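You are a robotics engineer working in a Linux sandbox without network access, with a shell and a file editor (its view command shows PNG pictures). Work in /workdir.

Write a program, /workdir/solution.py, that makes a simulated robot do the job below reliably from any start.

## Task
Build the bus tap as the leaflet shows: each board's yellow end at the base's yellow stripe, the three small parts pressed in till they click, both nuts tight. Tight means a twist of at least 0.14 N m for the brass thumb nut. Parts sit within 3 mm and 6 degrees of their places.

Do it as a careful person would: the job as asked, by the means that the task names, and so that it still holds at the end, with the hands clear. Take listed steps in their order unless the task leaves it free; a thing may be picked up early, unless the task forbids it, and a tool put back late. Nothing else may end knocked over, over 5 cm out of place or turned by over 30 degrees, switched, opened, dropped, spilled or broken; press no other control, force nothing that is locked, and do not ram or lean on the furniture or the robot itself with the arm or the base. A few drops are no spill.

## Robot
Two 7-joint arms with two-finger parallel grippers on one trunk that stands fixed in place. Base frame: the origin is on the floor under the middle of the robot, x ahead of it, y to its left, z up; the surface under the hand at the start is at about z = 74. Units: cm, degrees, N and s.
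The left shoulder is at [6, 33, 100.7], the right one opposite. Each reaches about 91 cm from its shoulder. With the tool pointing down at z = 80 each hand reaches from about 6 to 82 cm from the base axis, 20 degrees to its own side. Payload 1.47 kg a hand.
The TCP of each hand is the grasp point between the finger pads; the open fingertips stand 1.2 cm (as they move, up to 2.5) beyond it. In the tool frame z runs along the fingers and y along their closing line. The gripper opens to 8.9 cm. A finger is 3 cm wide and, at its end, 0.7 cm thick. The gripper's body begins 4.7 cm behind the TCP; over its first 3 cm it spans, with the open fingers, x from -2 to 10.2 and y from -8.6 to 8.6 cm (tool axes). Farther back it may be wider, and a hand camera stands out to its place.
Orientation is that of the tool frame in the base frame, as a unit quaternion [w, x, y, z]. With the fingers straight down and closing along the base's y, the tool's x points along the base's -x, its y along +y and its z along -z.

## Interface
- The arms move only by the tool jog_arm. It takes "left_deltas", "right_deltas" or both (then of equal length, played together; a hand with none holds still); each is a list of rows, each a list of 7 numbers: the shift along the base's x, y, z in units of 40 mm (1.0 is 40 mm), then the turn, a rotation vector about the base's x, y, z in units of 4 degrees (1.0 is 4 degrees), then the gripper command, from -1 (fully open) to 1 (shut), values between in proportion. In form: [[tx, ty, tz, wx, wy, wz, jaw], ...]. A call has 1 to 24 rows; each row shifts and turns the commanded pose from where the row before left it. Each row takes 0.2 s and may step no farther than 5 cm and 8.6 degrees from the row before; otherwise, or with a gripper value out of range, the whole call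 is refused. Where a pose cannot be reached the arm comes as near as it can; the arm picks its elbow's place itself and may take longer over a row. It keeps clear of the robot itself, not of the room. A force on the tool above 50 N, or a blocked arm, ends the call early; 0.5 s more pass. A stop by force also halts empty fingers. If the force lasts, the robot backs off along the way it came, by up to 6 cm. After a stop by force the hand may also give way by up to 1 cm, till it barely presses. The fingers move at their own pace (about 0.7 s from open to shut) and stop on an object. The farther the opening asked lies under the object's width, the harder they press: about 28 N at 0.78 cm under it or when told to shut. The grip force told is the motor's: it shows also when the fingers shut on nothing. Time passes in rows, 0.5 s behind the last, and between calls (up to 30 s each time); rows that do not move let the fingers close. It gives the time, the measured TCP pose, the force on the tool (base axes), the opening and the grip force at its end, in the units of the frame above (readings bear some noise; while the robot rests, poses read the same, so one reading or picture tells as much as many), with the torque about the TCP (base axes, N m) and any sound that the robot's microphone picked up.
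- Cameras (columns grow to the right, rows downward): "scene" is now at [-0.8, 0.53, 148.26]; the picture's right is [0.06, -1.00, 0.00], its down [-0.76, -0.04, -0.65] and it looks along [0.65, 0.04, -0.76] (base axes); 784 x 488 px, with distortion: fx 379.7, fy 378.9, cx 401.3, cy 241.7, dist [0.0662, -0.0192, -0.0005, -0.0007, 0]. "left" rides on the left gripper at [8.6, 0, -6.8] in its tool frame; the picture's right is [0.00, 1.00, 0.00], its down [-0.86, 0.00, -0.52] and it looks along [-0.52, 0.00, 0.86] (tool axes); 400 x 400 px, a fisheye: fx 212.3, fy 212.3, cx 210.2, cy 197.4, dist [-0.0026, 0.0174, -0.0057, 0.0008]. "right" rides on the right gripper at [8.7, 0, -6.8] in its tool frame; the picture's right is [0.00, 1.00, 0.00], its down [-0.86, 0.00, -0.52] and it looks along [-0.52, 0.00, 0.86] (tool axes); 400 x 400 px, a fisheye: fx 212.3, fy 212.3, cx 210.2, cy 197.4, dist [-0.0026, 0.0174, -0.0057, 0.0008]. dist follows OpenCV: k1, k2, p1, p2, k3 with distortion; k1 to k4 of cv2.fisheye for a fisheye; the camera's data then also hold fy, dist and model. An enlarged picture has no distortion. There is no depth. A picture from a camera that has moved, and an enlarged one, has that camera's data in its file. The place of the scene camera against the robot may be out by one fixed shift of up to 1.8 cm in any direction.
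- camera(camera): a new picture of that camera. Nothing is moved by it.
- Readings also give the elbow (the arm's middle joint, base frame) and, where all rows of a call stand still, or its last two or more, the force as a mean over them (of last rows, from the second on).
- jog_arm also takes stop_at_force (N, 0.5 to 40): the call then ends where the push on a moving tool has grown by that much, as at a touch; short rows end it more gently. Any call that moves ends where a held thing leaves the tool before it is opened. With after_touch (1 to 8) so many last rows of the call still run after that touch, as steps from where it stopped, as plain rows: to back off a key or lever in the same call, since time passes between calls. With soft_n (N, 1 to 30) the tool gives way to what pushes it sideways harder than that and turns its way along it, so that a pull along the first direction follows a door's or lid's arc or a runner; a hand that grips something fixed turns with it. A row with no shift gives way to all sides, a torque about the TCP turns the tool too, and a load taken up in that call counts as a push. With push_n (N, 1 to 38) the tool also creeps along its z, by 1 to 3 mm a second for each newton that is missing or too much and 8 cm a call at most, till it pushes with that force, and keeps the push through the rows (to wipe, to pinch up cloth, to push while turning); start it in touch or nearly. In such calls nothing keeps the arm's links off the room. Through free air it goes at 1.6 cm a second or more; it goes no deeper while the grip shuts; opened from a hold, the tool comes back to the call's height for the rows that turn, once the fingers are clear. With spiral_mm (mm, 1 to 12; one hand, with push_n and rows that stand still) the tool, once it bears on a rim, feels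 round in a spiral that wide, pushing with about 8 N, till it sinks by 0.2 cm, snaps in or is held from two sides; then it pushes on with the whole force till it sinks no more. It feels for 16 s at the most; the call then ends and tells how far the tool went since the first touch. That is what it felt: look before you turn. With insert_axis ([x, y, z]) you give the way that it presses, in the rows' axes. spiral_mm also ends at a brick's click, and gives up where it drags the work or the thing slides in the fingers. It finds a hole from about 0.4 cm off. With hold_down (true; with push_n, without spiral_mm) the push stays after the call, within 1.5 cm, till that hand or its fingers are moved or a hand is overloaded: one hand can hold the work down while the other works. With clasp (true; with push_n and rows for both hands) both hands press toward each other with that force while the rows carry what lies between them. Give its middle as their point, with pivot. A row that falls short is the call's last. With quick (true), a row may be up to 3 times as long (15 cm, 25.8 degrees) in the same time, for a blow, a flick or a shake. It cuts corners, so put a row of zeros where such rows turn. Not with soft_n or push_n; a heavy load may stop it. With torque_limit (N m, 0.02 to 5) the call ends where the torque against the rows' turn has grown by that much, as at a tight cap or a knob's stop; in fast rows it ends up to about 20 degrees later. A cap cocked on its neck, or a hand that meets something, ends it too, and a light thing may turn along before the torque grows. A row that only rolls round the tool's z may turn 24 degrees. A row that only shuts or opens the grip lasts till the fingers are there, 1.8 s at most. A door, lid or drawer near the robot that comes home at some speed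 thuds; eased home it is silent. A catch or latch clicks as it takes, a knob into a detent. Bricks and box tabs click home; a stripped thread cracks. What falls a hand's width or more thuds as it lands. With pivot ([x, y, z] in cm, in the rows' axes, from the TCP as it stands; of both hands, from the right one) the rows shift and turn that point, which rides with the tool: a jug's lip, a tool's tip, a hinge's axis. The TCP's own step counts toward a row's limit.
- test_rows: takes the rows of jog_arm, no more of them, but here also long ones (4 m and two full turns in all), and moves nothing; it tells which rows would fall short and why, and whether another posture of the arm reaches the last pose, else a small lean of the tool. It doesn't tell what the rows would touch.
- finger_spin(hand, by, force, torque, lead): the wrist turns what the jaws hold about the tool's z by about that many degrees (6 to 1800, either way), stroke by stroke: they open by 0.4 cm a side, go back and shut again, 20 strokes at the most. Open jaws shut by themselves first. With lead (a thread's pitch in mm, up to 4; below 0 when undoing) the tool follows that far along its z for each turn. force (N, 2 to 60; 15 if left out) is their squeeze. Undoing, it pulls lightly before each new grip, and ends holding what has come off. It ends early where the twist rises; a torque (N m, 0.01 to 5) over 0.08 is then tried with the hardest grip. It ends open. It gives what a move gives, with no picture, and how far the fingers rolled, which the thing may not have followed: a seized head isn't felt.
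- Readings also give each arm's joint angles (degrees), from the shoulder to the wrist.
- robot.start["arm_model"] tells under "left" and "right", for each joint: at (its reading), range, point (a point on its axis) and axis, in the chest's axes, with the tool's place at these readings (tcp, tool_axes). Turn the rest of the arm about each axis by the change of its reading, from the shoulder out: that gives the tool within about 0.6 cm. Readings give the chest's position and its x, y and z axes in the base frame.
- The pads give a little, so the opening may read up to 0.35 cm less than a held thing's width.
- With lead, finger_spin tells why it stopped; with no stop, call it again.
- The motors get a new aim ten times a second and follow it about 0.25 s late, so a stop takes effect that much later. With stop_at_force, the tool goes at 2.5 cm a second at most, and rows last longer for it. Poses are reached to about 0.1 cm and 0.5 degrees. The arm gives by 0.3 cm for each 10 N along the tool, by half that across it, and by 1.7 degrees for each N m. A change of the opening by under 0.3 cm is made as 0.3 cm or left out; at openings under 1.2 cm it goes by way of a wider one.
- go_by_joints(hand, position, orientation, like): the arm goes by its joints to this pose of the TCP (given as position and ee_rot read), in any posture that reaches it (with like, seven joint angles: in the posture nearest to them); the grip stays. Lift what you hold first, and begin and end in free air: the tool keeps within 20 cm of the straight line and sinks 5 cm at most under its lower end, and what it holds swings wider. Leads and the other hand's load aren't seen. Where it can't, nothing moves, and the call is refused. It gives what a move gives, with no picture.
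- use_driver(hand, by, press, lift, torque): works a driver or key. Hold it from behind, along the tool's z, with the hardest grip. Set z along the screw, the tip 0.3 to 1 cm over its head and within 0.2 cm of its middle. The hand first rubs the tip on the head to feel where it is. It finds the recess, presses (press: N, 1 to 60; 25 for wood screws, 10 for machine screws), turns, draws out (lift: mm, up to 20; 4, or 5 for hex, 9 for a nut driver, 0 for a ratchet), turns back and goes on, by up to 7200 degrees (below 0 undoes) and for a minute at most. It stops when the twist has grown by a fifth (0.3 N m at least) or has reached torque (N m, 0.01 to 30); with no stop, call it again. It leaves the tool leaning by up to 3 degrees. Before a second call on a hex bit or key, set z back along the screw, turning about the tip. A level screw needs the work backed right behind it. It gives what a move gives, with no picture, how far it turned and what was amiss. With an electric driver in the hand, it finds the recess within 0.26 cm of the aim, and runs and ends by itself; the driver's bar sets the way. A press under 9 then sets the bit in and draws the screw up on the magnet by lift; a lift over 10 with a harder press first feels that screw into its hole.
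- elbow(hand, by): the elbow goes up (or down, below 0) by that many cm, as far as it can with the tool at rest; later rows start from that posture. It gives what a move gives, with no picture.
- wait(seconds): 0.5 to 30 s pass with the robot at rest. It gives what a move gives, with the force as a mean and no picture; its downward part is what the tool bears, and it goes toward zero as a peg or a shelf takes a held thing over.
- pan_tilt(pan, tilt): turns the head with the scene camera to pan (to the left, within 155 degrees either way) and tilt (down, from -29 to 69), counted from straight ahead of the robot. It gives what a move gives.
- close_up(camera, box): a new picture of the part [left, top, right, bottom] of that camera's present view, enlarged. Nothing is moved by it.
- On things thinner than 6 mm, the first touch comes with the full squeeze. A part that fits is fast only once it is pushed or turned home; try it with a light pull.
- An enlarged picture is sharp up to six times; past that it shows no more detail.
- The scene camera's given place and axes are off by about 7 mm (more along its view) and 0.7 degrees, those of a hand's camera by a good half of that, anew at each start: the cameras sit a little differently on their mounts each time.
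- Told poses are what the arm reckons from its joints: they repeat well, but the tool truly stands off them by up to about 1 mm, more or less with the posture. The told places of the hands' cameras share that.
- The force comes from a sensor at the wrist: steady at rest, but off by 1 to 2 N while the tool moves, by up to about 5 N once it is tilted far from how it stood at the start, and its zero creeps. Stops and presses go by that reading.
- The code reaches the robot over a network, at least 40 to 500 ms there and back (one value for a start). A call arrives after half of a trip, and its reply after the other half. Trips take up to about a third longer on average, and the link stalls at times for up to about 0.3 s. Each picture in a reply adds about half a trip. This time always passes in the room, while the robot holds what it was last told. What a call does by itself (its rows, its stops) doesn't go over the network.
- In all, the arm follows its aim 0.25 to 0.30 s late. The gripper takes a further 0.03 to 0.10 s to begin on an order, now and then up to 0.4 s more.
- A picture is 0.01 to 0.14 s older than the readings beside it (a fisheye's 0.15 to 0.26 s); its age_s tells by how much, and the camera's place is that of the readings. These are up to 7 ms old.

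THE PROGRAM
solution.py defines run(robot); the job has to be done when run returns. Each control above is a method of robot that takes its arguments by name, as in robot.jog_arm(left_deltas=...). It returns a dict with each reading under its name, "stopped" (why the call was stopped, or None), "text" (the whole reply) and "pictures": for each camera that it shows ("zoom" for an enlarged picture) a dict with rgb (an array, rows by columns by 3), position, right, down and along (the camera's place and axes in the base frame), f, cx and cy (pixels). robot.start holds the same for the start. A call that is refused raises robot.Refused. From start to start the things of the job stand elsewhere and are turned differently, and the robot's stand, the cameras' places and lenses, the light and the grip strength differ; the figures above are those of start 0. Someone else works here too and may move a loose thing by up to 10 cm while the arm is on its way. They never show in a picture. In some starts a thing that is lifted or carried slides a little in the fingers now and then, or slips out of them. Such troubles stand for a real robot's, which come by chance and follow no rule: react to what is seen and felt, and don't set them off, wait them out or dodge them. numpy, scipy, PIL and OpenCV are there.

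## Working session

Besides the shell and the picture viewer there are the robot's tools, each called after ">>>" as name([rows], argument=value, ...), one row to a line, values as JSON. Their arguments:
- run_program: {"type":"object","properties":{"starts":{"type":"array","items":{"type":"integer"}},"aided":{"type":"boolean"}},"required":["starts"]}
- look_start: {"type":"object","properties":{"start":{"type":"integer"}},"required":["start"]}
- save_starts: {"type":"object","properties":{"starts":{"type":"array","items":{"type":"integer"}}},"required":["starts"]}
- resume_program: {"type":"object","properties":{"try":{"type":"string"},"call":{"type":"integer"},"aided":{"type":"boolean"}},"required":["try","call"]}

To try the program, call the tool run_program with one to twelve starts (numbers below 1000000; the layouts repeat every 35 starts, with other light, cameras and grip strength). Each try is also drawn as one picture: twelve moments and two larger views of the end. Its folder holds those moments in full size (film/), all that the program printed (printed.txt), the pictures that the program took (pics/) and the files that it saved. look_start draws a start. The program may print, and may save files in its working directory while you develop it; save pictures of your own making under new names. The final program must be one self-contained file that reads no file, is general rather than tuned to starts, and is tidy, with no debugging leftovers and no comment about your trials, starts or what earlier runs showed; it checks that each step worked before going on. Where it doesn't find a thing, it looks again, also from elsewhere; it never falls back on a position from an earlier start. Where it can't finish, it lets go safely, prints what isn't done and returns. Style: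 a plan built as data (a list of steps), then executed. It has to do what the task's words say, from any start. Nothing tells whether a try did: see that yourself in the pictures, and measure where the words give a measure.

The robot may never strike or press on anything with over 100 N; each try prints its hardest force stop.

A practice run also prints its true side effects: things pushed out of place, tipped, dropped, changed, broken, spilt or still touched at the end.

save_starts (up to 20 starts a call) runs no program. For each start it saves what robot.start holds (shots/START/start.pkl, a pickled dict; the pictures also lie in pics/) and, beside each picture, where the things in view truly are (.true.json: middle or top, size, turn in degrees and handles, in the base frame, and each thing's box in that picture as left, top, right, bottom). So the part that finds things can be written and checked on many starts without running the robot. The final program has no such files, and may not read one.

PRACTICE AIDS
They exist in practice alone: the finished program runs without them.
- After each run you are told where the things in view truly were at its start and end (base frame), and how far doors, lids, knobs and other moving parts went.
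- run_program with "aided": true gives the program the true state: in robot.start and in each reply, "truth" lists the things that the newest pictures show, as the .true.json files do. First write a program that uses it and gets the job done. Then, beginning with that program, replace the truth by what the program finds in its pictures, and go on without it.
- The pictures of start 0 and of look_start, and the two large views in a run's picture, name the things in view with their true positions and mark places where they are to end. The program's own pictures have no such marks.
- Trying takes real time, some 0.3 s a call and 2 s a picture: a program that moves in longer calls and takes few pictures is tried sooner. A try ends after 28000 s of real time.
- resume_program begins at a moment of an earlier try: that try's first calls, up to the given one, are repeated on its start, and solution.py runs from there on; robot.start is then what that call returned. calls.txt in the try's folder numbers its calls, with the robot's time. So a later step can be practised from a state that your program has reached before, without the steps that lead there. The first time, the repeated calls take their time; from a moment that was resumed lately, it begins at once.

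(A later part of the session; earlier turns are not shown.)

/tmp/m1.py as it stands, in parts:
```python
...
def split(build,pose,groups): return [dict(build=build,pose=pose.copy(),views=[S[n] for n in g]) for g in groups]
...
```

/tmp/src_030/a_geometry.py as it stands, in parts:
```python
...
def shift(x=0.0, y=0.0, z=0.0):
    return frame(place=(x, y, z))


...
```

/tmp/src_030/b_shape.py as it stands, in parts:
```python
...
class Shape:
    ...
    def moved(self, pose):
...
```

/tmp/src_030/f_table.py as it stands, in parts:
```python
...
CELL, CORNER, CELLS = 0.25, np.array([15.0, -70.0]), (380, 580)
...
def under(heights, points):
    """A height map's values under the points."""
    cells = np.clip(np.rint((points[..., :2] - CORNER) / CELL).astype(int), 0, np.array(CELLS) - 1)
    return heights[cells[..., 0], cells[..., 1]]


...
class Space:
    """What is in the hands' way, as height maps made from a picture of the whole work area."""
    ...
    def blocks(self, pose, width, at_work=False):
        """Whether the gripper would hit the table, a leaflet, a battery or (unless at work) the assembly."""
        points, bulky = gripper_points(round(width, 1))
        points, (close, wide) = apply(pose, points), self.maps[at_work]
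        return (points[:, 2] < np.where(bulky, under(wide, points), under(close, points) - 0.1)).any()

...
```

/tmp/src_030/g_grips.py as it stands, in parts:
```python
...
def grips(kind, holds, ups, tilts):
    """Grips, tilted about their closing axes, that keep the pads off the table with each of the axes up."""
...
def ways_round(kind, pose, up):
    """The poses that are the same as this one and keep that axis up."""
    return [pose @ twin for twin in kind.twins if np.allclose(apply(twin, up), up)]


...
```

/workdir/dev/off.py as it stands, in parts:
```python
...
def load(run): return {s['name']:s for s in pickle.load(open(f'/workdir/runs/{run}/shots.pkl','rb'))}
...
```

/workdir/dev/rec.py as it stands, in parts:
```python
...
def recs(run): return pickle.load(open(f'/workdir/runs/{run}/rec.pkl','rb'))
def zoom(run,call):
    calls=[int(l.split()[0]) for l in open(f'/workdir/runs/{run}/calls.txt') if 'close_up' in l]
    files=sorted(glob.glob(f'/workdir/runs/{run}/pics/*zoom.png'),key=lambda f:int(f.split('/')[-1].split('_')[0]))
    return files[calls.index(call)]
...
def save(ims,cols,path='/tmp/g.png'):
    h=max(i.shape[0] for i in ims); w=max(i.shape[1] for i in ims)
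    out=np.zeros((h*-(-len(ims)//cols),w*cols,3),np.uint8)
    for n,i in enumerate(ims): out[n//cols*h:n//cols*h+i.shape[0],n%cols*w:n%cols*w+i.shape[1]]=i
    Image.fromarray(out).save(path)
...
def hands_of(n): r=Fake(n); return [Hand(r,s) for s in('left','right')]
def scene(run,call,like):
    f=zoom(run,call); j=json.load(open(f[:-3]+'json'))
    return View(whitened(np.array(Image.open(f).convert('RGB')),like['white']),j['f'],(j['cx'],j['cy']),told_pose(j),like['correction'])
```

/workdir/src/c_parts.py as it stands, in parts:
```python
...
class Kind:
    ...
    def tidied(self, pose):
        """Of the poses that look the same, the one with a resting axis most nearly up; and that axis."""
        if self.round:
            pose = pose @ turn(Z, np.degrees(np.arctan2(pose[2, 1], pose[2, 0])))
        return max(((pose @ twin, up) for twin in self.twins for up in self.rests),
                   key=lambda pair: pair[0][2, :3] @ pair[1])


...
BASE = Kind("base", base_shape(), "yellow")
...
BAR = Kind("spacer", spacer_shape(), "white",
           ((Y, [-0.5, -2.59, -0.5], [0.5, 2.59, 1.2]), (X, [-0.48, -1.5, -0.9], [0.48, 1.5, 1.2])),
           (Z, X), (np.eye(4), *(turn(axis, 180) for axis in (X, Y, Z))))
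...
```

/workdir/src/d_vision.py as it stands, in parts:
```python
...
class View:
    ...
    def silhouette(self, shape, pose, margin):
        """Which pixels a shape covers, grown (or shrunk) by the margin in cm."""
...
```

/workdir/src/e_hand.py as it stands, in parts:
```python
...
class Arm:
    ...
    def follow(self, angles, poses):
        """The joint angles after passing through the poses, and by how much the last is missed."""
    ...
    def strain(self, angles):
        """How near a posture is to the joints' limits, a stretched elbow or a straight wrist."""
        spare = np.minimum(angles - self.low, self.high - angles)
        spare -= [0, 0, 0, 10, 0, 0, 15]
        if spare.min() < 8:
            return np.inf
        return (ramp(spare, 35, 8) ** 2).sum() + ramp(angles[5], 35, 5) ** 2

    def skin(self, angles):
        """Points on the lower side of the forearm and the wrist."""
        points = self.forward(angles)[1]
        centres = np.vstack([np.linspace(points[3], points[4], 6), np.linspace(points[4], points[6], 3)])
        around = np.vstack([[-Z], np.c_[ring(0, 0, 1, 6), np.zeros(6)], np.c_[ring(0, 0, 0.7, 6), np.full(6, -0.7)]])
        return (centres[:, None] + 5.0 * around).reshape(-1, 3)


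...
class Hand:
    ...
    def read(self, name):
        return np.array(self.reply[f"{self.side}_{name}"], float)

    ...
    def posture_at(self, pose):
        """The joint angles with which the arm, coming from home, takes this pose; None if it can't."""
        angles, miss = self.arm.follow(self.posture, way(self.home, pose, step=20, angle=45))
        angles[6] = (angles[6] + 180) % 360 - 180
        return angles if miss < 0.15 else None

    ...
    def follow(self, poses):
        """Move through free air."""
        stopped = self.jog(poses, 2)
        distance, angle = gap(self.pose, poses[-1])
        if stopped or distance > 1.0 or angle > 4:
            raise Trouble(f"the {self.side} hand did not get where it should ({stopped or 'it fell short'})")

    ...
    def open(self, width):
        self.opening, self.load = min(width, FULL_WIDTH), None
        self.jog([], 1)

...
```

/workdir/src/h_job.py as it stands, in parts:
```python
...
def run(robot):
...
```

```bash
cd /workdir; n=$(grep -n "===== stack spacer" runs/031_start56/log.txt | sed -n 4p | cut -d: -f1); sed -n "$n,+75p" runs/031_start56/log.txt | cut -c1-220; grep "!!" runs/031_start56/log.txt | cut -c1-900 | tail -3
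```

```text
[466 t760 r1496] ===== stack spacer [4.3  0.   4.52] False
[471 t766 r1511]   recognise spacer [471] scene 0.71 [0.62 0.93]  [ 73.28 -14.24  75.86]/[ 8.5 43.   6.1]   TRUE d[15.72 -8.26 -0.46] yaw159.0 tilt0
[472 t766 r1513]   recognise spacer [472] scene 0.76 [0.67 0.97]  [ 73.92 -20.57  75.22]/[167.6 -40.    8.3]   TRUE d[15.08 -1.93  0.18] yaw159.0 tilt0
[473 t766 r1515]   recognise spacer [473] scene 0.48 [0.26 1.  ]  [86.28 43.56 74.56]/[-133.1  -82.4 -125.7]   TRUE d[-30.98 -43.16   2.54] yaw-89.0 tilt2
[474 t766 r1517]   recognise spacer [474] scene 0.77 [0.89 0.48]  [ 89.08 -22.43  75.15]/[159.    0.9  -0.2]   TRUE d[-0.08 -0.07  0.25] yaw159.0 tilt0
[478 t776 r1529]   recognise spacer [478]  0.96 [0.96 0.98]  [ 89.   -22.34  75.27]/[159.7  -0.5   0. ]   TRUE d[ 0.   -0.16  0.13] yaw159.0 tilt0
[482 t786 r1543]   recognise spacer [478, 482]  0.85 [0.83 0.8 ]  [ 88.98 -22.34  75.41]/[159.5  -0.    0. ]   TRUE d[ 0.02 -0.16 -0.01] yaw159.0 tilt0
[482 t786 r1543]   plan NONE 0.5s
[483 t786 r1547]   recognise spacer [483] scene 0.36 [0.33 0.65]  [ 84.82 -49.28  74.64]/[ 159.5  -64.9 -165.4]   TRUE d[ 4.18 26.78  0.76] yaw159.0 tilt0
[484 t786 r1550]   recognise spacer [484] scene 0.57 [0.53 0.66]  [ 73.97 -11.53  74.99]/[-165.3  -58.5  169.1]   TRUE d[ 15.03 -10.97   0.41] yaw159.0 tilt0
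[485 t786 r1553]   recognise spacer [485] scene 0.59 [0.53 0.72]  [60.91 12.3  74.5 ]/[ -9.  -83.5  97.9]   TRUE d[ -5.61 -11.9    2.6 ] yaw-89.0 tilt2
[486 t786 r1554]   recognise spacer [486] scene 0.61 [0.59 0.66]  [ 74.01 -23.23  75.2 ]/[13.3 39.1  9.4]   TRUE d[14.99  0.73  0.2 ] yaw159.0 tilt0
[487 t786 r1557]   recognise spacer [487] scene 0.40 [0.3  0.76]  [47.06 42.9  74.58]/[-176.9  -63.9  177.4]   TRUE d[  8.24 -42.5    2.52] yaw-89.0 tilt2
[488 t786 r1559]   recognise spacer [488] scene 0.40 [0.36 0.5 ]  [62.51 33.57 74.56]/[-157.5  -89.9  154.5]   TRUE d[ -7.21 -33.17   2.54] yaw-89.0 tilt2
[489 t786 r1562]   recognise spacer [489] scene 0.30 [0. 1.]  [ 61.84 -41.74  74.58]/[-135.7  -70.2  175.9]   TRUE d[27.16 19.24  0.82] yaw159.0 tilt0
[490 t786 r1564]   recognise spacer [490] scene 0.43 [0.36 0.6 ]  [62.58 47.13 74.66]/[ 87.1 -83.2  41.5]   TRUE d[ -7.28 -46.73   2.44] yaw-89.0 tilt2
[494 t798 r1574]   recognise spacer [494]  0.49 [0.46 0.89]  [ 74.21 -20.11  74.29]/[-110.3  -80.3  111. ]   TRUE d[14.79 -2.39  1.11] yaw159.0 tilt0
[497 t803 r1580]   recognise spacer [497]  0.61 [0.54 0.77]  [ 74.16 -12.94  75.31]/[  -3.8  -90.  -175.7]   TRUE d[14.84 -9.56  0.09] yaw159.0 tilt0
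[500 t808 r1589]   recognise spacer [497, 500]  0.11 [0.11 0.87]  [ 74.86 -14.44  73.72]/[ 76.  -86.3  36.5]   TRUE d[14.14 -8.06  1.68] yaw159.0 tilt0
[503 t812 r1594]   recognise spacer [503]  0.66 [0.52 0.99]  [ 74.2  -20.97  74.64]/[ 83.4 -76.4 -82.5]   TRUE d[14.8  -1.53  0.76] yaw159.0 tilt0
[507 t820 r1606]   recognise spacer [503, 507]  0.48 [0.39 0.95]  [ 74.25 -20.64  74.17]/[-176.6  -80.   177.1]   TRUE d[14.75 -1.86  1.23] yaw159.0 tilt0
[513 t830 r1620]   recognise spacer [513]  0.56 [0.47 0.88]  [60.65 12.32 74.3 ]/[  8.2 -83.7  79.8]   TRUE d[ -5.35 -11.92   2.8 ] yaw-89.0 tilt2
[517 t839 r1634]   recognise spacer [513, 517]  0.48 [0.35 0.72]  [60.33 13.52 75.79]/[-170.2  -80.4  167.2]   TRUE d[ -5.03 -13.12   1.31] yaw-89.0 tilt2
[523 t855 r1657]   recognise spacer [523]  0.67 [0.62 0.79]  [55.98 -9.02 74.55]/[ -29.6  -85.4 -174.2]   TRUE d[-0.58  0.82  2.55] yaw90.0 tilt2
[523 t855 r1657]   recognise spacer [523]  0.73 [0.88 0.39]  [58.69  0.71 74.57]/[-163.9  -80.9  -16.1]   TRUE d[-3.39 -0.31  2.53] yaw-89.0 tilt2
[523 t855 r1657]   recognise spacer [523]  0.64 [0.73 0.72]  [60.51 13.66 74.22]/[ 17.8 -80.9 -17.7]   TRUE d[ -5.21 -13.26   2.88] yaw-89.0 tilt2
[523 t855 r1658]   recognise spacer [523]  0.72 [0.67 0.83]  [ 74.29 -11.61  74.67]/[-12.9 -84.7  13.3]   TRUE d[ 14.71 -10.89   0.73] yaw159.0 tilt0
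[523 t855 r1658]   from hand [72.   -4.   73.97] ['[58.69  0.71 74.57]/[-163.9  -80.9  -16.1]', '[ 74.29 -11.61  74.67]/[-12.9 -84.7  13.3]']
[526 t862 r1666]   recognise spacer [526]  0.45 [0.55 1.  ]  [58.47  0.96 75.04]/[-101.2  -47.5  100.8]   TRUE d[-3.17 -0.56  2.06] yaw-89.0 tilt2
[529 t867 r1674]   recognise spacer [529]  0.67 [0.64 0.76]  [ 74.25 -11.68  74.71]/[-83.1 -89.9  83.6]   TRUE d[ 14.75 -10.82   0.69] yaw159.0 tilt0
[532 t872 r1682]   recognise spacer [529, 532]  0.46 [0.26 0.9 ]  [ 74.33 -13.52  75.34]/[-105.9  -65.1  103.8]   TRUE d[14.67 -8.98  0.06] yaw159.0 tilt0
[535 t875 r1689]   recognise spacer [535]  0.66 [0.57 0.86]  [ 74.27 -23.26  74.69]/[  8.8 -85.8 171.9]   TRUE d[14.73  0.76  0.71] yaw159.0 tilt0
[535 t875 r1689]   recognise spacer [535]  0.63 [0.52 0.9 ]  [ 74.14 -15.36  74.46]/[-135.1  -83.6  -44.9]   TRUE d[14.86 -7.14  0.94] yaw159.0 tilt0
[535 t875 r1689]   recognise spacer [535]  0.73 [0.77 0.64]  [ 85.72 -12.13  74.7 ]/[ 15.2 -81.1 -15.5]   TRUE d[  3.28 -10.37   0.7 ] yaw159.0 tilt0
[535 t875 r1690]   recognise spacer [535]  0.80 [0.72 1.  ]  [ 90.21 -24.03  74.56]/[159. -90. -89.]   TRUE d[-1.21  1.53  0.84] yaw159.0 tilt0
[535 t875 r1690]   from hand [ 72.   -28.    73.97] ['[ 90.21 -24.03  74.56]/[159. -90. -89.]', '[ 85.72 -12.13  74.7 ]/[ 15.2 -81.1 -15.5]']
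[538 t883 r1700]   recognise spacer [538]  0.87 [0.86 0.99]  [ 89.12 -22.21  75.  ]/[159.2   4.9  -6.4]   TRUE d[-0.12 -0.29  0.4 ] yaw159.0 tilt0
[542 t893 r1715]   recognise spacer [538, 542]  0.83 [0.76 0.8 ]  [ 88.99 -22.31  75.34]/[159.7   0.1  -0.1]   TRUE d[ 0.01 -0.19  0.06] yaw159.0 tilt0
[542 t893 r1715]   plan NONE 0.5s
[546 t902 r1728]   recognise spacer [546]  0.46 [0.37 0.73]  [ 85.72 -12.9   74.23]/[ 167.5  -85.2 -167.6]   TRUE d[ 3.28 -9.6   1.17] yaw159.0 tilt0
[553 t916 r1747]   recognise spacer [553]  0.25 [0.36 0.  ]  [67.95 32.51 74.56]/[ 11.1 -90.  -13.3]   TRUE d[-12.65 -32.11   2.54] yaw-89.0 tilt2
[553 t916 r1748]   recognise spacer [553]  0.63 [0.64 0.64]  [60.76 13.61 74.37]/[ -18.2  -81.4 -164.6]   TRUE d[ -5.46 -13.21   2.73] yaw-89.0 tilt2
[553 t916 r1748]   recognise spacer [553]  0.66 [0.59 0.94]  [86.25 24.28 74.45]/[179.3 -70.8 179.6]   TRUE d[-30.95 -23.88   2.65] yaw-89.0 tilt2
[553 t916 r1748]   recognise spacer [553]  0.59 [0.42 1.  ]  [64.74 18.93 74.5 ]/[ -1.4 -83.   -1.4]   TRUE d[ -9.44 -18.53   2.6 ] yaw-89.0 tilt2
[553 t916 r1748]   from hand [72.   22.   73.97] ['[86.25 24.28 74.45]/[179.3 -70.8 179.6]']
[556 t924 r1758]   recognise spacer [556]  0.61 [0.51 0.86]  [86.14 24.45 74.56]/[-167.3  -90.   166.3]   TRUE d[-30.84 -24.05   2.54] yaw-89.0 tilt2
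[560 t934 r1775]   recognise spacer [556, 560]  0.51 [0.36 0.87]  [86.2  24.45 74.84]/[-179.9  -68.5  178.9]   TRUE d[-30.9  -24.05   2.26] yaw-89.0 tilt2
[563 t941 r1786]   recognise spacer [563]  0.71 [0.59 0.99]  [63.23 34.24 74.78]/[-11.4 -83.   97.8]   TRUE d[ -7.93 -33.84   2.32] yaw-89.0 tilt2
[563 t941 r1786]   recognise spacer [563]  0.70 [0.79 0.5 ]  [86.26 41.99 75.09]/[98.  -3.   3.5]   TRUE d[-30.96 -41.59   2.01] yaw-89.0 tilt2
[563 t941 r1787]   recognise spacer [563]  0.55 [0.56 0.52]  [88.   52.96 74.55]/[ 86.6 -90.   67. ]   TRUE d[-32.7  -52.56   2.55] yaw-89.0 tilt2
[563 t941 r1787]   recognise spacer [563]  0.56 [0.37 1.  ]  [84.95 59.07 74.62]/[ 170.4  -79.7 -171.1]   TRUE d[-29.65 -58.67   2.48] yaw-89.0 tilt2
[563 t941 r1787]   from hand [72.   44.   73.97] ['[63.23 34.24 74.78]/[-11.4 -83.   97.8]', '[86.26 41.99 75.09]/[98.  -3.   3.5]']
[566 t949 r1796]   recognise spacer [566]  0.65 [0.5  0.99]  [64.32 33.96 74.62]/[-77.7 -82.6 165.2]   TRUE d[ -9.02 -33.56   2.48] yaw-89.0 tilt2
[569 t953 r1803]   recognise spacer [566, 569]  0.48 [0.36 0.75]  [64.37 33.95 74.49]/[ 87.2 -72.   -0.2]   TRUE d[ -9.07 -33.55   2.61] yaw-89.0 tilt2
[572 t958 r1810]   recognise spacer [572]  0.56 [0.39 0.96]  [84.74 42.57 74.83]/[ 12.9 -85.3 -13.1]   TRUE d[-29.44 -42.17   2.27] yaw-89.0 tilt2
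[576 t967 r1825]   recognise spacer [572, 576]  0.44 [0.24 0.88]  [84.36 42.58 75.73]/[-0.5 21.4  0.9]   TRUE d[-29.06 -42.18   1.37] yaw-89.0 tilt2
[582 t978 r1839]   recognise spacer [582]  0.98 [0.98 0.96]  [52.3  -7.51 74.56]/[ 173.6  -90.  -172. ]   TRUE d[ 3.1  -0.69  2.54] yaw90.0 tilt2
[582 t978 r1839]   recognise spacer [582]  0.81 [0.84 0.73]  [52.12  0.45 74.56]/[ 167.3  -90.  -166.2]   TRUE d[ 3.18 -0.05  2.54] yaw-89.0 tilt2
[582 t978 r1840]   recognise spacer [582]  0.30 [0.43 0.  ]  [56.76  2.13 74.55]/[-171.6  -73.8  171.4]   TRUE d[-1.46 -1.73  2.55] yaw-89.0 tilt2
[582 t978 r1840]   recognise spacer [582]  0.66 [0.78 0.37]  [51.92 -3.69 74.78]/[ 16.2 -75.2 -16.6]   TRUE d[3.38 4.09 2.32] yaw-89.0 tilt2
[582 t978 r1840]   from hand [48.   -4.   73.97] ['[52.3  -7.51 74.56]/[ 173.6  -90.  -172. ]', '[52.12  0.45 74.56]/[ 167.3  -90.  -166.2]']
[585 t982 r1846]   recognise spacer [585]  0.62 [0.46 1.  ]  [52.74 -8.92 74.56]/[-173.   -90.   -19.2]   TRUE d[2.66 0.72 2.54] yaw90.0 tilt2
[589 t991 r1855]   recognise spacer [585, 589]  0.27 [0.15 0.5 ]  [52.56 -8.31 75.06]/[ 79.2 -81.6 -62.1]   TRUE d[2.84 0.11 2.04] yaw90.0 tilt2
[592 t995 r1859]   recognise spacer [592]  0.91 [0.95 0.81]  [52.2   0.4  74.56]/[  2.9 -90.   -1.8]   TRUE d[3.1  0.   2.54] yaw-89.0 tilt2
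[595 t1000 r1867]   recognise spacer [592, 595]  0.49 [0.54 0.65]  [52.17  0.43 74.36]/[ -21.   -74.4 -161.9]   TRUE d[ 3.13 -0.03  2.74] yaw-89.0 tilt2
[598 t1004 r1872]   recognise spacer [598]  0.91 [0.88 0.97]  [52.16 -9.13 74.56]/[-47.3 -90.   48.2]   TRUE d[3.24 0.93 2.54] yaw90.0 tilt2
[598 t1004 r1873]   recognise spacer [598]  0.81 [0.75 0.93]  [ 60.66 -38.87  74.56]/[ -31.3  -90.  -148.5]   TRUE d[-5.26 30.67  2.54] yaw90.0 tilt2
[598 t1004 r1873]   recognise spacer [598]  0.57 [0.47 0.8 ]  [55.62 -9.42 74.56]/[ 77.9 -80.5 -15.2]   TRUE d[-0.22  1.22  2.54] yaw90.0 tilt2
[598 t1004 r1873]   recognise spacer [598]  -0.10 [0. 0.]  [ 65.3  -38.93  74.55]/[ 176.2  -70.5 -149.7]   TRUE d[23.7  16.43  0.85] yaw159.0 tilt0
[598 t1004 r1873]   from hand [ 48.   -28.    73.97] ['[52.16 -9.13 74.56]/[-47.3 -90.   48.2]', '[ 60.66 -38.87  74.56]/[ -31.3  -90.  -148.5]']
[601 t1008 r1878]   recognise spacer [601]  0.92 [0.88 1.  ]  [ 54.   -10.    74.55]/[ 90.1 -79.1   0.6]   TRUE d[1.4  1.8  2.55] yaw90.0 tilt2
[604 t1014 r1885]   recognise spacer [601, 604]  0.36 [0.15 0.84]  [52.92 -8.77 75.33]/[ -46.   -75.7 -148.6]   TRUE d[2.48 0.57 1.77] yaw90.0 tilt2
[607 t1018 r1890]   recognise spacer [607]  0.66 [0.52 1.  ]  [ 60.56 -39.06  74.62]/[-83.2 -89.9  83.5]   TRUE d[-5.16 30.86  2.48] yaw90.0 tilt2
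[610 t1023 r1897]   recognise spacer [607, 610]  0.38 [0.27 0.78]  [ 60.89 -37.66  74.23]/[105.3 -82.6 -14.7]   TRUE d[-5.49 29.46  2.87] yaw90.0 tilt2
[615 t1032 r1908]   recognise spacer [615]  0.68 [0.55 1.  ]  [59.63 29.75 74.56]/[-151.4  -90.   -33.3]   TRUE d[ -4.33 -29.35   2.54] yaw-89.0 tilt2
[615 t1032 r1908]   recognise spacer [615]  0.72 [0.65 0.86]  [60.5  13.49 74.92]/[-172.1  -67.4  169.9]   TRUE d[ -5.2  -13.09   2.18] yaw-89.0 tilt2
[1253 t2172 r3662] !! carry_out no spacer was found where a hand can take it
[1291 t2233 r3761] !! follow the right hand did not get where it should (it fell short) clock: 2232.6; left_position: [34.0, 48.03, 104.02]; left_ee_rot: [0.001, -0.259, 0.966, -0.001]; left_contact_force: [-0.7, -0.9, 0.4]; left_mean force: [-0.76, -0.81, 0.34]; left_wrist_torque: [0.14, -0.08, 0.0]; left_width: 2.08; left_grasp_force: 0.0; left_joint angles: [29.9, -46.4, -40.6, 132.3, -28.1, 86.6, -149.0]; left_elbow: [-8.29, 45.2, 123.82]; right_position: [72.98, -10.95, 86.83]; right_ee_rot: [0.022, 0.802, 0.596, -0.027]; right_contact_force: [0.0, 1.2, -0.2]; right_mean force: [0.0, 1.19, -0.17]; right_wrist_torque: [-0.17, 0.01, 0.01]; right_width: 6.08; right_grasp_force: 0.1; right_joint angles: [22.7, 67.9, -13.6, 27.4, 9.2, 87.4, -56.5]; right_elbow: [33.28, -22.9, 107.01]; right joint
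[1291 t2233 r3761] !! carry_out the right hand did not get where it should (it fell short)
```

View /workdir/runs/031_start56/film.png

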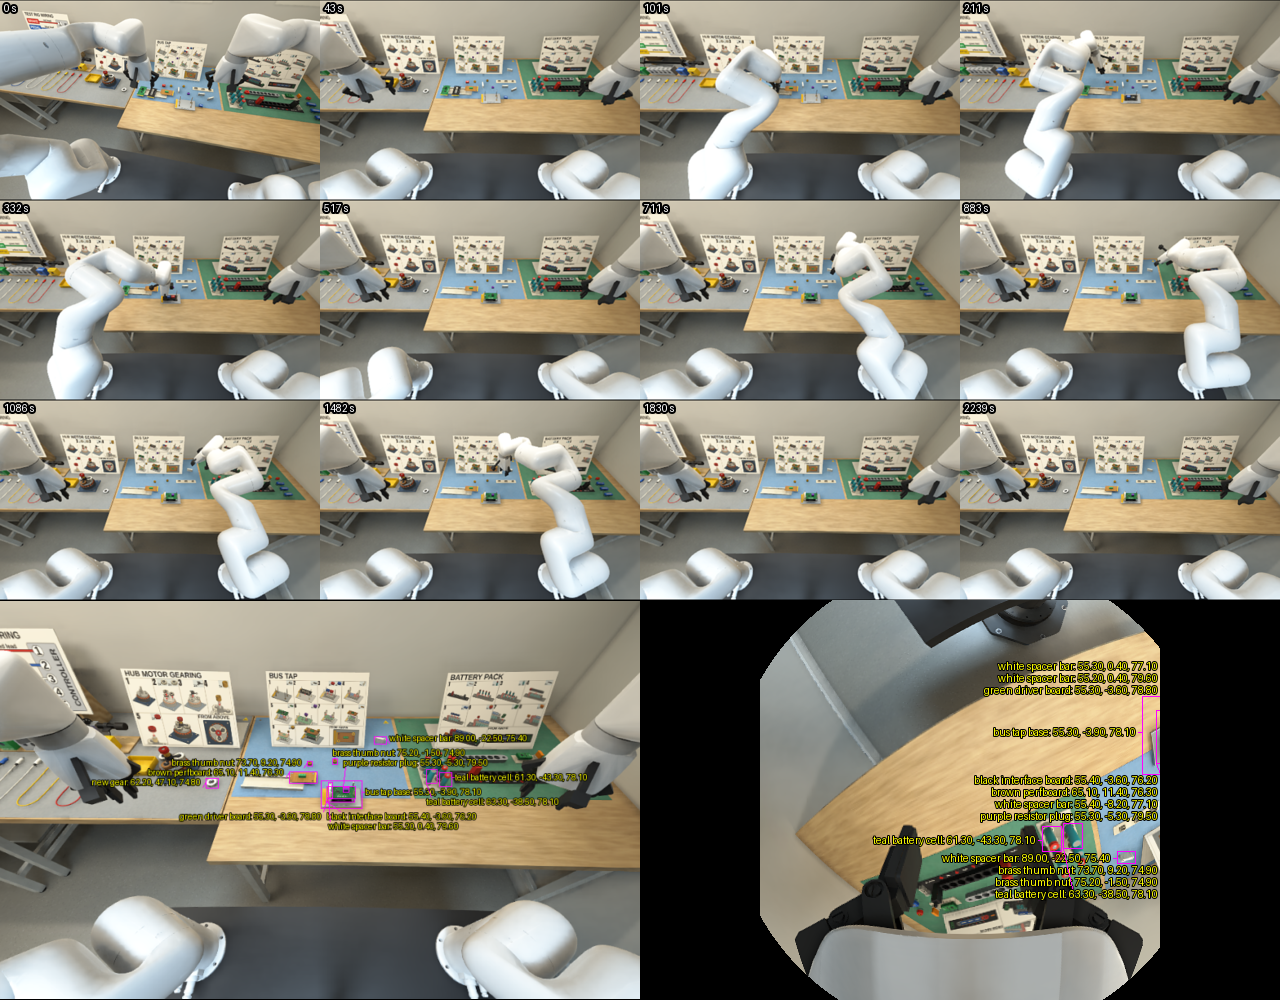

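```bash
cd /workdir; cat dev/bench.py; cat dev/off.py; ls shots | head -50 | tr '\n' ' '; for s in 53 57 60; do echo "#### $s"; grep -n "!!\|TEST\|opened\|BASE ANEW\|off seek" runs/031_start$s/log.txt | cut -c1-200; done
```

```text
exec(open('/workdir/dev/rec.py').read())
import os
def vw(d,corr=np.eye(4)): return View(d['rgb'],d['focal'],d['centre'],d['told'],corr)
def prepare(path):
    cache=path.replace('survey.pkl','recog.pkl'); d=pickle.load(open(path,'rb'))
    if os.path.exists(cache): return d,pickle.load(open(cache,'rb'))
    out=[]
    for c in d['close']:
        k=KINDS[c['kind']]; score,pose=recognise(k,[vw(c['view'])],c['rough'][:3,3],74.,1.2)
        t,off=truth(dict(kind=k.name,pose=pose,truth=d['truth']))
        eye=c['view']['told'][:3,3]
        ok=t is not None and angle_between(pose[:3,3]+off-eye,pose[:3,3]-eye)<1.8
        out.append(dict(kind=k.name,score=score,pose=pose,true=shift(*off)@pose if ok else None,t=t))
    pickle.dump(out,open(cache,'wb')); return d,out
def world(path):
    d,R=prepare(path); n=int(path.split('start')[-1].split('/')[0])%35
    ov=vw(d['overview']); head=Head.__new__(Head); head.correction=np.eye(4); head.landmarks=[]; head.told=ov.told
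    t,off=truth(dict(kind='base',pose=d['base'],truth=d['truth'])); base=shift(*t['centre'])@shift(z=-3)@turn(Z,t['yaw'])
    head.learn(ov,d['base'][:3,3],base[:3,3])
    for r in R:
        if r['true'] is not None and r['kind'] in('black board','blue module'): head.learn(ov,r['pose'][:3,3],r['true'][:3,3])
    ov.correction=head.correction
    return d,R,ov,base,hands_of(n),n
if __name__=='__main__':
  ims=[]
  for path in sorted(glob.glob(f'/workdir/runs/{sys.argv[1]}/survey.pkl')):
    d,R,ov,base,hs,n=world(path); table=base[2,3]-1.1
    print('##',n,' '.join(f"{r['kind'][:3]}:{r['score']:.2f}{'*' if r['true'] is not None else ''}" for r in R if r['true'] is None and r['score']>.55 or r['true'] is not None and r['score']<.72),'| missing',[k for k,c in(('black board',1),('green board',1),('brown board',1),('blue module',1),('red module',1),('purple plug',1),('spacer',4),('nut',2)) if len({tuple(r['t']['centre']) for r in R if r['kind']==k and r['true'] is not None})<c])
    fitted=Shape()+BASE.shape; line=[]
    steps=[s for s in plan() if s.action is not Builder.tighten]; pool={}
    for r in R:
        if r['true'] is not None: pool.setdefault(r['kind'],{}).setdefault(tuple(r['t']['centre']),r)
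    for s in steps:
        k=s.kind; c=pool.get(k.name)
        if c:
            r=c.pop(next(iter(c))); pose,up=k.tidied(r['true'])
            if r['t']['tilt']%90<3 or r['t']['tilt']%90>87: pose=turned_in_place(swing(pose[:3,:3]@up,Z),pose)
            goals=ways_round(k,base@shift(*s.place),Z); hist=[]
            for moves in range(5):
                sp=Space(ov,table,[],fitted.moved(base),ov.silhouette(k.shape,pose,.6))
                t=Planner(sp,hs,k).plan(pose,goals,moves>0)
                if not t: hist.append(f'NONE@{pose[:2,3].round()}'); break
                hist.append(f"{t.hand.side[0]}{t.cost:.0f}" if t.cost<4 else f"{t.hand.side[0]}{t.cost:.1f}!@{pose[:2,3].round()}")
                if t.final: break
                pose=t.end
            line.append(k.name[:3]+':'+'>'.join(hist))
        fitted=fitted+k.shape.moved(shift(*s.place))
    print('   ',' '.join(line),flush=True)
    im=np.dstack([np.clip((sp.fixed-table)*25,0,255),np.clip(sp.loose*15,0,255),np.zeros(CELLS)]).astype(np.uint8)
    for t in d['truth']:
        if 'batt' in t['name'] and 'cell' in t['name']: cv2.circle(im,tuple(np.rint((np.array(t['centre'][:2])-CORNER)/CELL).astype(int)[::-1].tolist()),4,(255,255,255),1)
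    ims.append(cv2.resize(im[110:310,50:230][::-1,::-1],None,fx=1.4,fy=1.4))
  save(ims,6)
import pickle,time,sys,glob
for f in sorted(glob.glob('/workdir/src/[a-z]_*.py')): exec(open(f).read())
sys.path.insert(0,'/workdir/dev'); from grid import grid
np.set_printoptions(precision=3,suppress=True,linewidth=160)
def load(run): return {s['name']:s for s in pickle.load(open(f'/workdir/runs/{run}/shots.pkl','rb'))}
def tipz(w): return 2.5-5.3+np.sqrt(5.3**2-(w/2-.95)**2)
def fing(w):
    s=Shape(); tip=tipz(w)
    for k in(-1,1):
        a,b=sorted([k*w/2,k*(w/2+.7)]); s.solid(oblong(-1.5,1.5,a,b),tip-3.9,tip)
        a,b=sorted([k*w/2,k*(w/2+1.4)]); s.solid(oblong(-1.1,1.1,a,b),-5,tip-.7)
    s.solid(oblong(-2,2,-5,5),-12,-4.7)
    return s
def tcp(s): return frame(s['tcp'][1],s['tcp'][0])
def V(s,corr=np.eye(4),extra=None):
    p=s['pic']; sc=fing(s['width']).moved(tcp(s))
    return View(p['rgb'],p['f'],(p['cx'],p['cy']),told_pose(p),corr,sc+extra if extra else sc)
def P(x,y,z,yaw=0): return shift(x,y,z)@turn(Z,yaw)
def show(p): return f"{p[:3,3]} {Rotation.from_matrix(p[:3,:3]).as_euler('ZYX',degrees=True).round(2)}"
def overlay(v,items,k=1.6):
    im=cv2.resize(v.rgb,None,fx=k,fy=k,interpolation=cv2.INTER_CUBIC)
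    for sh,p in items:
        m=Match(v,sh,p,3); px=m.found-m.offsets[:,None]*m.normals
        for a,o,w in zip(px,m.offsets,m.weights): cv2.circle(im,tuple((((a+.5)*k-.5)*8).round().astype(int)),8,(0,255,0) if w>0.1 and abs(o)<1.2 else (255,0,255),-1,cv2.LINE_AA,3)
    return im
DOWN=frame(np.diag([-1.,1,-1]))
0 1 10 11 12 13 14 15 16 17 18 19 2 20 21 22 23 24 25 26 27 28 29 3 30 31 32 33 34 4 5 6 7 8 9 #### 53
61:[105 t174 r312]       opened [ 0.02 -0.01  0.  ] [ 1.5 -0.2  4.1] [0.3 0.2 0.3]
139:[259 t403 r810] !! follow the green board slipped out of the fingers clock: 403.0; left_position: [54.52, 9.12, 87.84]; left_ee_rot: [0.0, 0.887, 0.463, 0.001]; left_contact_force: [0.7, 0.5, 0.5]
140:[259 t403 r810] !! line_up the green board slipped out of the fingers
141:[259 t403 r810] !! carry_out the green board slipped out of the fingers
176:[324 t508 r1023]     TEST right hand would fall short: row 20 (row 20: the arm is stretched; short by 0.1 cm and 5.0 degrees; no clear posture reaches the last pose from here; it does with the too
177:[325 t508 r1030]     TEST right hand would fall short: row 22 (row 22: the arm is stretched; short by 0.0 cm and 5.0 degrees; no clear posture reaches the last pose from here; it does with the too
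178:[326 t508 r1032]     TEST right hand would fall short: row 20 (row 20: the arm is stretched; short by 0.1 cm and 5.0 degrees; no clear posture reaches the last pose from here; it does with the too
179:[327 t508 r1035]     TEST right hand would fall short: row 20 (row 20: the arm is stretched; short by 0.1 cm and 5.0 degrees; no clear posture reaches the last pose from here; it does with the too
180:[328 t508 r1042]     TEST right hand would fall short: row 22 (row 22: the arm is stretched; short by 0.0 cm and 5.0 degrees; no clear posture reaches the last pose from here; it does with the too
181:[329 t508 r1044]     TEST right hand would fall short: row 20 (row 20: the arm is stretched; short by 0.1 cm and 5.0 degrees; no clear posture reaches the last pose from here; it does with the too
182:[329 t508 r1044] !! pick the right hand finds no way to where it should go
183:[329 t508 r1044] !! carry_out the right hand finds no way to where it should go
299:[591 t982 r2072]     TEST left hand would fall short: row 8, 9, 10, 11 (row 8: the arm is stretched; short by 0.2 cm and 16.0 degrees; another posture of the arm reaches the last pose)
300:[592 t982 r2074]     TEST left hand would fall short: row 8, 9, 10 (row 8: the arm is stretched; short by 0.3 cm and 12.0 degrees; another posture of the arm reaches the last pose)
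301:[593 t982 r2075]     TEST left hand would fall short: row 8, 9, 10 (row 8: the arm is stretched; short by 0.3 cm and 16.0 degrees; another posture of the arm reaches the last pose)
#### 57
128:[214 t340 r638]       opened [-0.01 -0.01  0.  ] [0.2 0.5 4.3] [ 0.  -0.2 -0.3]
#### 60
87:[175 t322 r565]       opened [ 0.    0.   -0.01] [2.1 2.1 3.8] [ 0.2  0.  -0.1]
151:[294 t532 r1027]       off seek [-0.11  0.01 -0.09] [ 1.5  0.2 -0. ]
180:[357 t642 r1229]       opened [ 0.    0.   -0.01] [1.8 0.7 4.4] [ 0.2 -0.2 -0.1]
213:[433 t773 r1485]     TEST right hand would fall short: row 7, 8, 9, 10 (row 7: the arm is stretched; short by 0.3 cm and 8.0 degrees; another posture of the arm reaches the last pose)
214:[434 t773 r1486]     TEST right hand would fall short: row 7, 8, 9, 10 (row 7: the arm is stretched; short by 0.3 cm and 8.0 degrees; another posture of the arm reaches the last pose)
215:[435 t773 r1488]     TEST right hand would fall short: row 7, 8, 9, 10 (row 7: the arm is stretched; short by 0.3 cm and 8.0 degrees; another posture of the arm reaches the last pose)
```

```bash
cd /workdir; cat > dev/replan.py <<'E'
# rebuild the space of a run at a call, for planning offline
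exec(open('/workdir/dev/rec.py').read())
def space_at(run,call,table=None):
    R=recs(run); n=int(run.split('start')[1])%35
    like=[v for r in R if r['call']<=call for v in r['views'] if v['white'] is not None][-1]
    calls=[int(l.split()[0]) for l in open(f'/workdir/runs/{run}/calls.txt') if 'close_up' in l]
    for c in [c for c in calls if c<=call][::-1]:
        j=json.load(open(zoom(run,c)[:-3]+'json'))
        if j['position'][2]>140 and j['f']<1500: break
    ov=scene(run,c,like); base=[r['pose'] for r in R if r['what']=='track' and r['call']<=call][-1]
    return ov,base,base[2,3]-1.1,hands_of(n),R,c
E
cat > /tmp/v.py <<'E'
exec(open('/workdir/dev/replan.py').read())
ov,base,table,hs,R,c=space_at('031_start56',482); print(c,ov.focal)
pose=[r['pose'] for r in R if r['call']==482][0]; k=BAR
sp=Space(ov,table,[],BASE.shape.moved(base),ov.silhouette(k.shape,pose,.6))
pose,up=k.tidied(pose)
for g in grips(k,k.holds,[up],(0,-15,15,-30,30,-45,45,-60,60))[::6]:
  for st in ways_round(k,pose,up):
    tool=st@g.pose; h=hs[1]; a=h.posture_at(tool)
    if tool[0,2]<0.1: continue
    s=f"w{g.width:.1f} c{g.cost:.2f} dir{tool[:3,2].round(2)} x{tool[:3,0].round(1)} blk{sp.blocks(tool,g.opening)},{sp.blocks(tool@shift(z=-5),g.opening)} "
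    if a is not None:
        l,m=h.arm.follow(a,[shift(z=np.clip(sp.cruise+4-tool[2,3],0,9))@tool]); sk=h.arm.skin(a)
        s+=f"{a.round()} {h.arm.strain(a):.1f} lifted {l.round()} {m:.2f} skin{(sk[:,2]<under(sp.maps[False][1],sk)).any()}"
    print(s)
print(hs[1].arm.low,hs[1].arm.high)
im=np.dstack([np.clip((sp.fixed-table)*12,0,255),np.clip(sp.loose*15,0,255),np.zeros(CELLS)]).astype(np.uint8)
cv2.circle(im,tuple(np.rint((pose[:2,3]-CORNER)/CELL).astype(int)[::-1].tolist()),4,(255,255,255),1)
save([ov.rgb,cv2.resize(im[::-1,::-1],None,fx=1.4,fy=1.4)],2)
E
python3 /tmp/v.py
```

```text
470 613.4
w5.2 c0.38 dir[ 0.24 -0.09 -0.97] x[-0.9  0.3 -0.3] blkTrue,True 
w5.2 c0.38 dir[ 0.24 -0.09 -0.97] x[ 0.9 -0.3  0.3] blkTrue,True 
w5.2 c0.38 dir[ 0.24 -0.09 -0.97] x[ 0.9 -0.3  0.3] blkTrue,True 
w5.2 c0.38 dir[ 0.24 -0.09 -0.97] x[-0.9  0.3 -0.3] blkTrue,True 
w5.2 c0.75 dir[ 0.47 -0.18 -0.87] x[-0.8  0.3 -0.5] blkTrue,True 
w5.2 c0.75 dir[ 0.47 -0.18 -0.87] x[ 0.8 -0.3  0.5] blkTrue,True 
w5.2 c0.75 dir[ 0.47 -0.18 -0.87] x[ 0.8 -0.3  0.5] blkTrue,True 
w5.2 c0.75 dir[ 0.47 -0.18 -0.87] x[-0.8  0.3 -0.5] blkTrue,True 
w5.2 c1.12 dir[ 0.66 -0.25 -0.71] x[-0.7  0.2 -0.7] blkTrue,False [  31.   80.  -43.   54.   20.   20. -142.] 0.7 lifted [  34.   69.  -43.   59.   19.   24. -147.] 0.00 skinFalse
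w5.2 c1.12 dir[ 0.66 -0.25 -0.71] x[ 0.7 -0.2  0.7] blkTrue,False [ 38.  90. -65.  50.  56.  27.  23.] 0.1 lifted [ 41.  81. -67.  55.  55.  33.  19.] 0.00 skinFalse
w5.2 c1.12 dir[ 0.66 -0.25 -0.71] x[ 0.7 -0.2  0.7] blkTrue,False [ 38.  90. -65.  50.  56.  27.  23.] 0.1 lifted [ 41.  81. -67.  55.  55.  33.  19.] 0.00 skinFalse
w5.2 c1.12 dir[ 0.66 -0.25 -0.71] x[-0.7  0.2 -0.7] blkTrue,False [  31.   80.  -43.   54.   20.   20. -142.] 0.7 lifted [  34.   69.  -43.   59.   19.   24. -147.] 0.00 skinFalse
w5.2 c1.51 dir[ 0.81 -0.3  -0.5 ] x[-0.5  0.2 -0.9] blkTrue,True [  40.   86.  -55.   64.    8.    3. -118.] 1.0 lifted [  42.   73.  -52.   71.    5.    5. -125.] 0.00 skinFalse
w5.2 c1.51 dir[ 0.81 -0.3  -0.5 ] x[ 0.5 -0.2  0.9] blkTrue,False 
w5.2 c1.51 dir[ 0.81 -0.3  -0.5 ] x[ 0.5 -0.2  0.9] blkTrue,False 
w5.2 c1.51 dir[ 0.81 -0.3  -0.5 ] x[-0.5  0.2 -0.9] blkTrue,True [  40.   86.  -55.   64.    8.    3. -118.] 1.0 lifted [  42.   73.  -52.   71.    5.    5. -125.] 0.00 skinFalse
w1.0 c0.75 dir[ 0.17  0.47 -0.87] x[-0.3 -0.8 -0.5] blkFalse,False 
w1.0 c0.75 dir[ 0.17  0.47 -0.87] x[0.3 0.8 0.5] blkFalse,False 
w1.0 c0.75 dir[ 0.17  0.47 -0.87] x[0.3 0.8 0.5] blkFalse,False 
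w1.0 c0.75 dir[ 0.17  0.47 -0.87] x[-0.3 -0.8 -0.5] blkFalse,False 
w1.0 c1.19 dir[ 0.25  0.66 -0.71] x[-0.2 -0.7 -0.7] blkTrue,False 
w1.0 c1.79 dir[ 0.25  0.66 -0.71] x[0.2 0.7 0.7] blkFalse,False 
w1.0 c1.19 dir[ 0.25  0.66 -0.71] x[-0.2 -0.7 -0.7] blkTrue,False 
w1.0 c2.17 dir[ 0.3   0.81 -0.5 ] x[-0.2 -0.5 -0.9] blkTrue,True 
w1.0 c2.17 dir[ 0.3   0.81 -0.5 ] x[0.2 0.5 0.9] blkFalse,False 
w1.0 c2.17 dir[ 0.3   0.81 -0.5 ] x[0.2 0.5 0.9] blkFalse,False 
w1.0 c2.17 dir[ 0.3   0.81 -0.5 ] x[-0.2 -0.5 -0.9] blkTrue,True 
[-175. -116. -175.   -3. -175.  -95. -175.] [175. 118. 175. 181. 175. 178. 175.]
```

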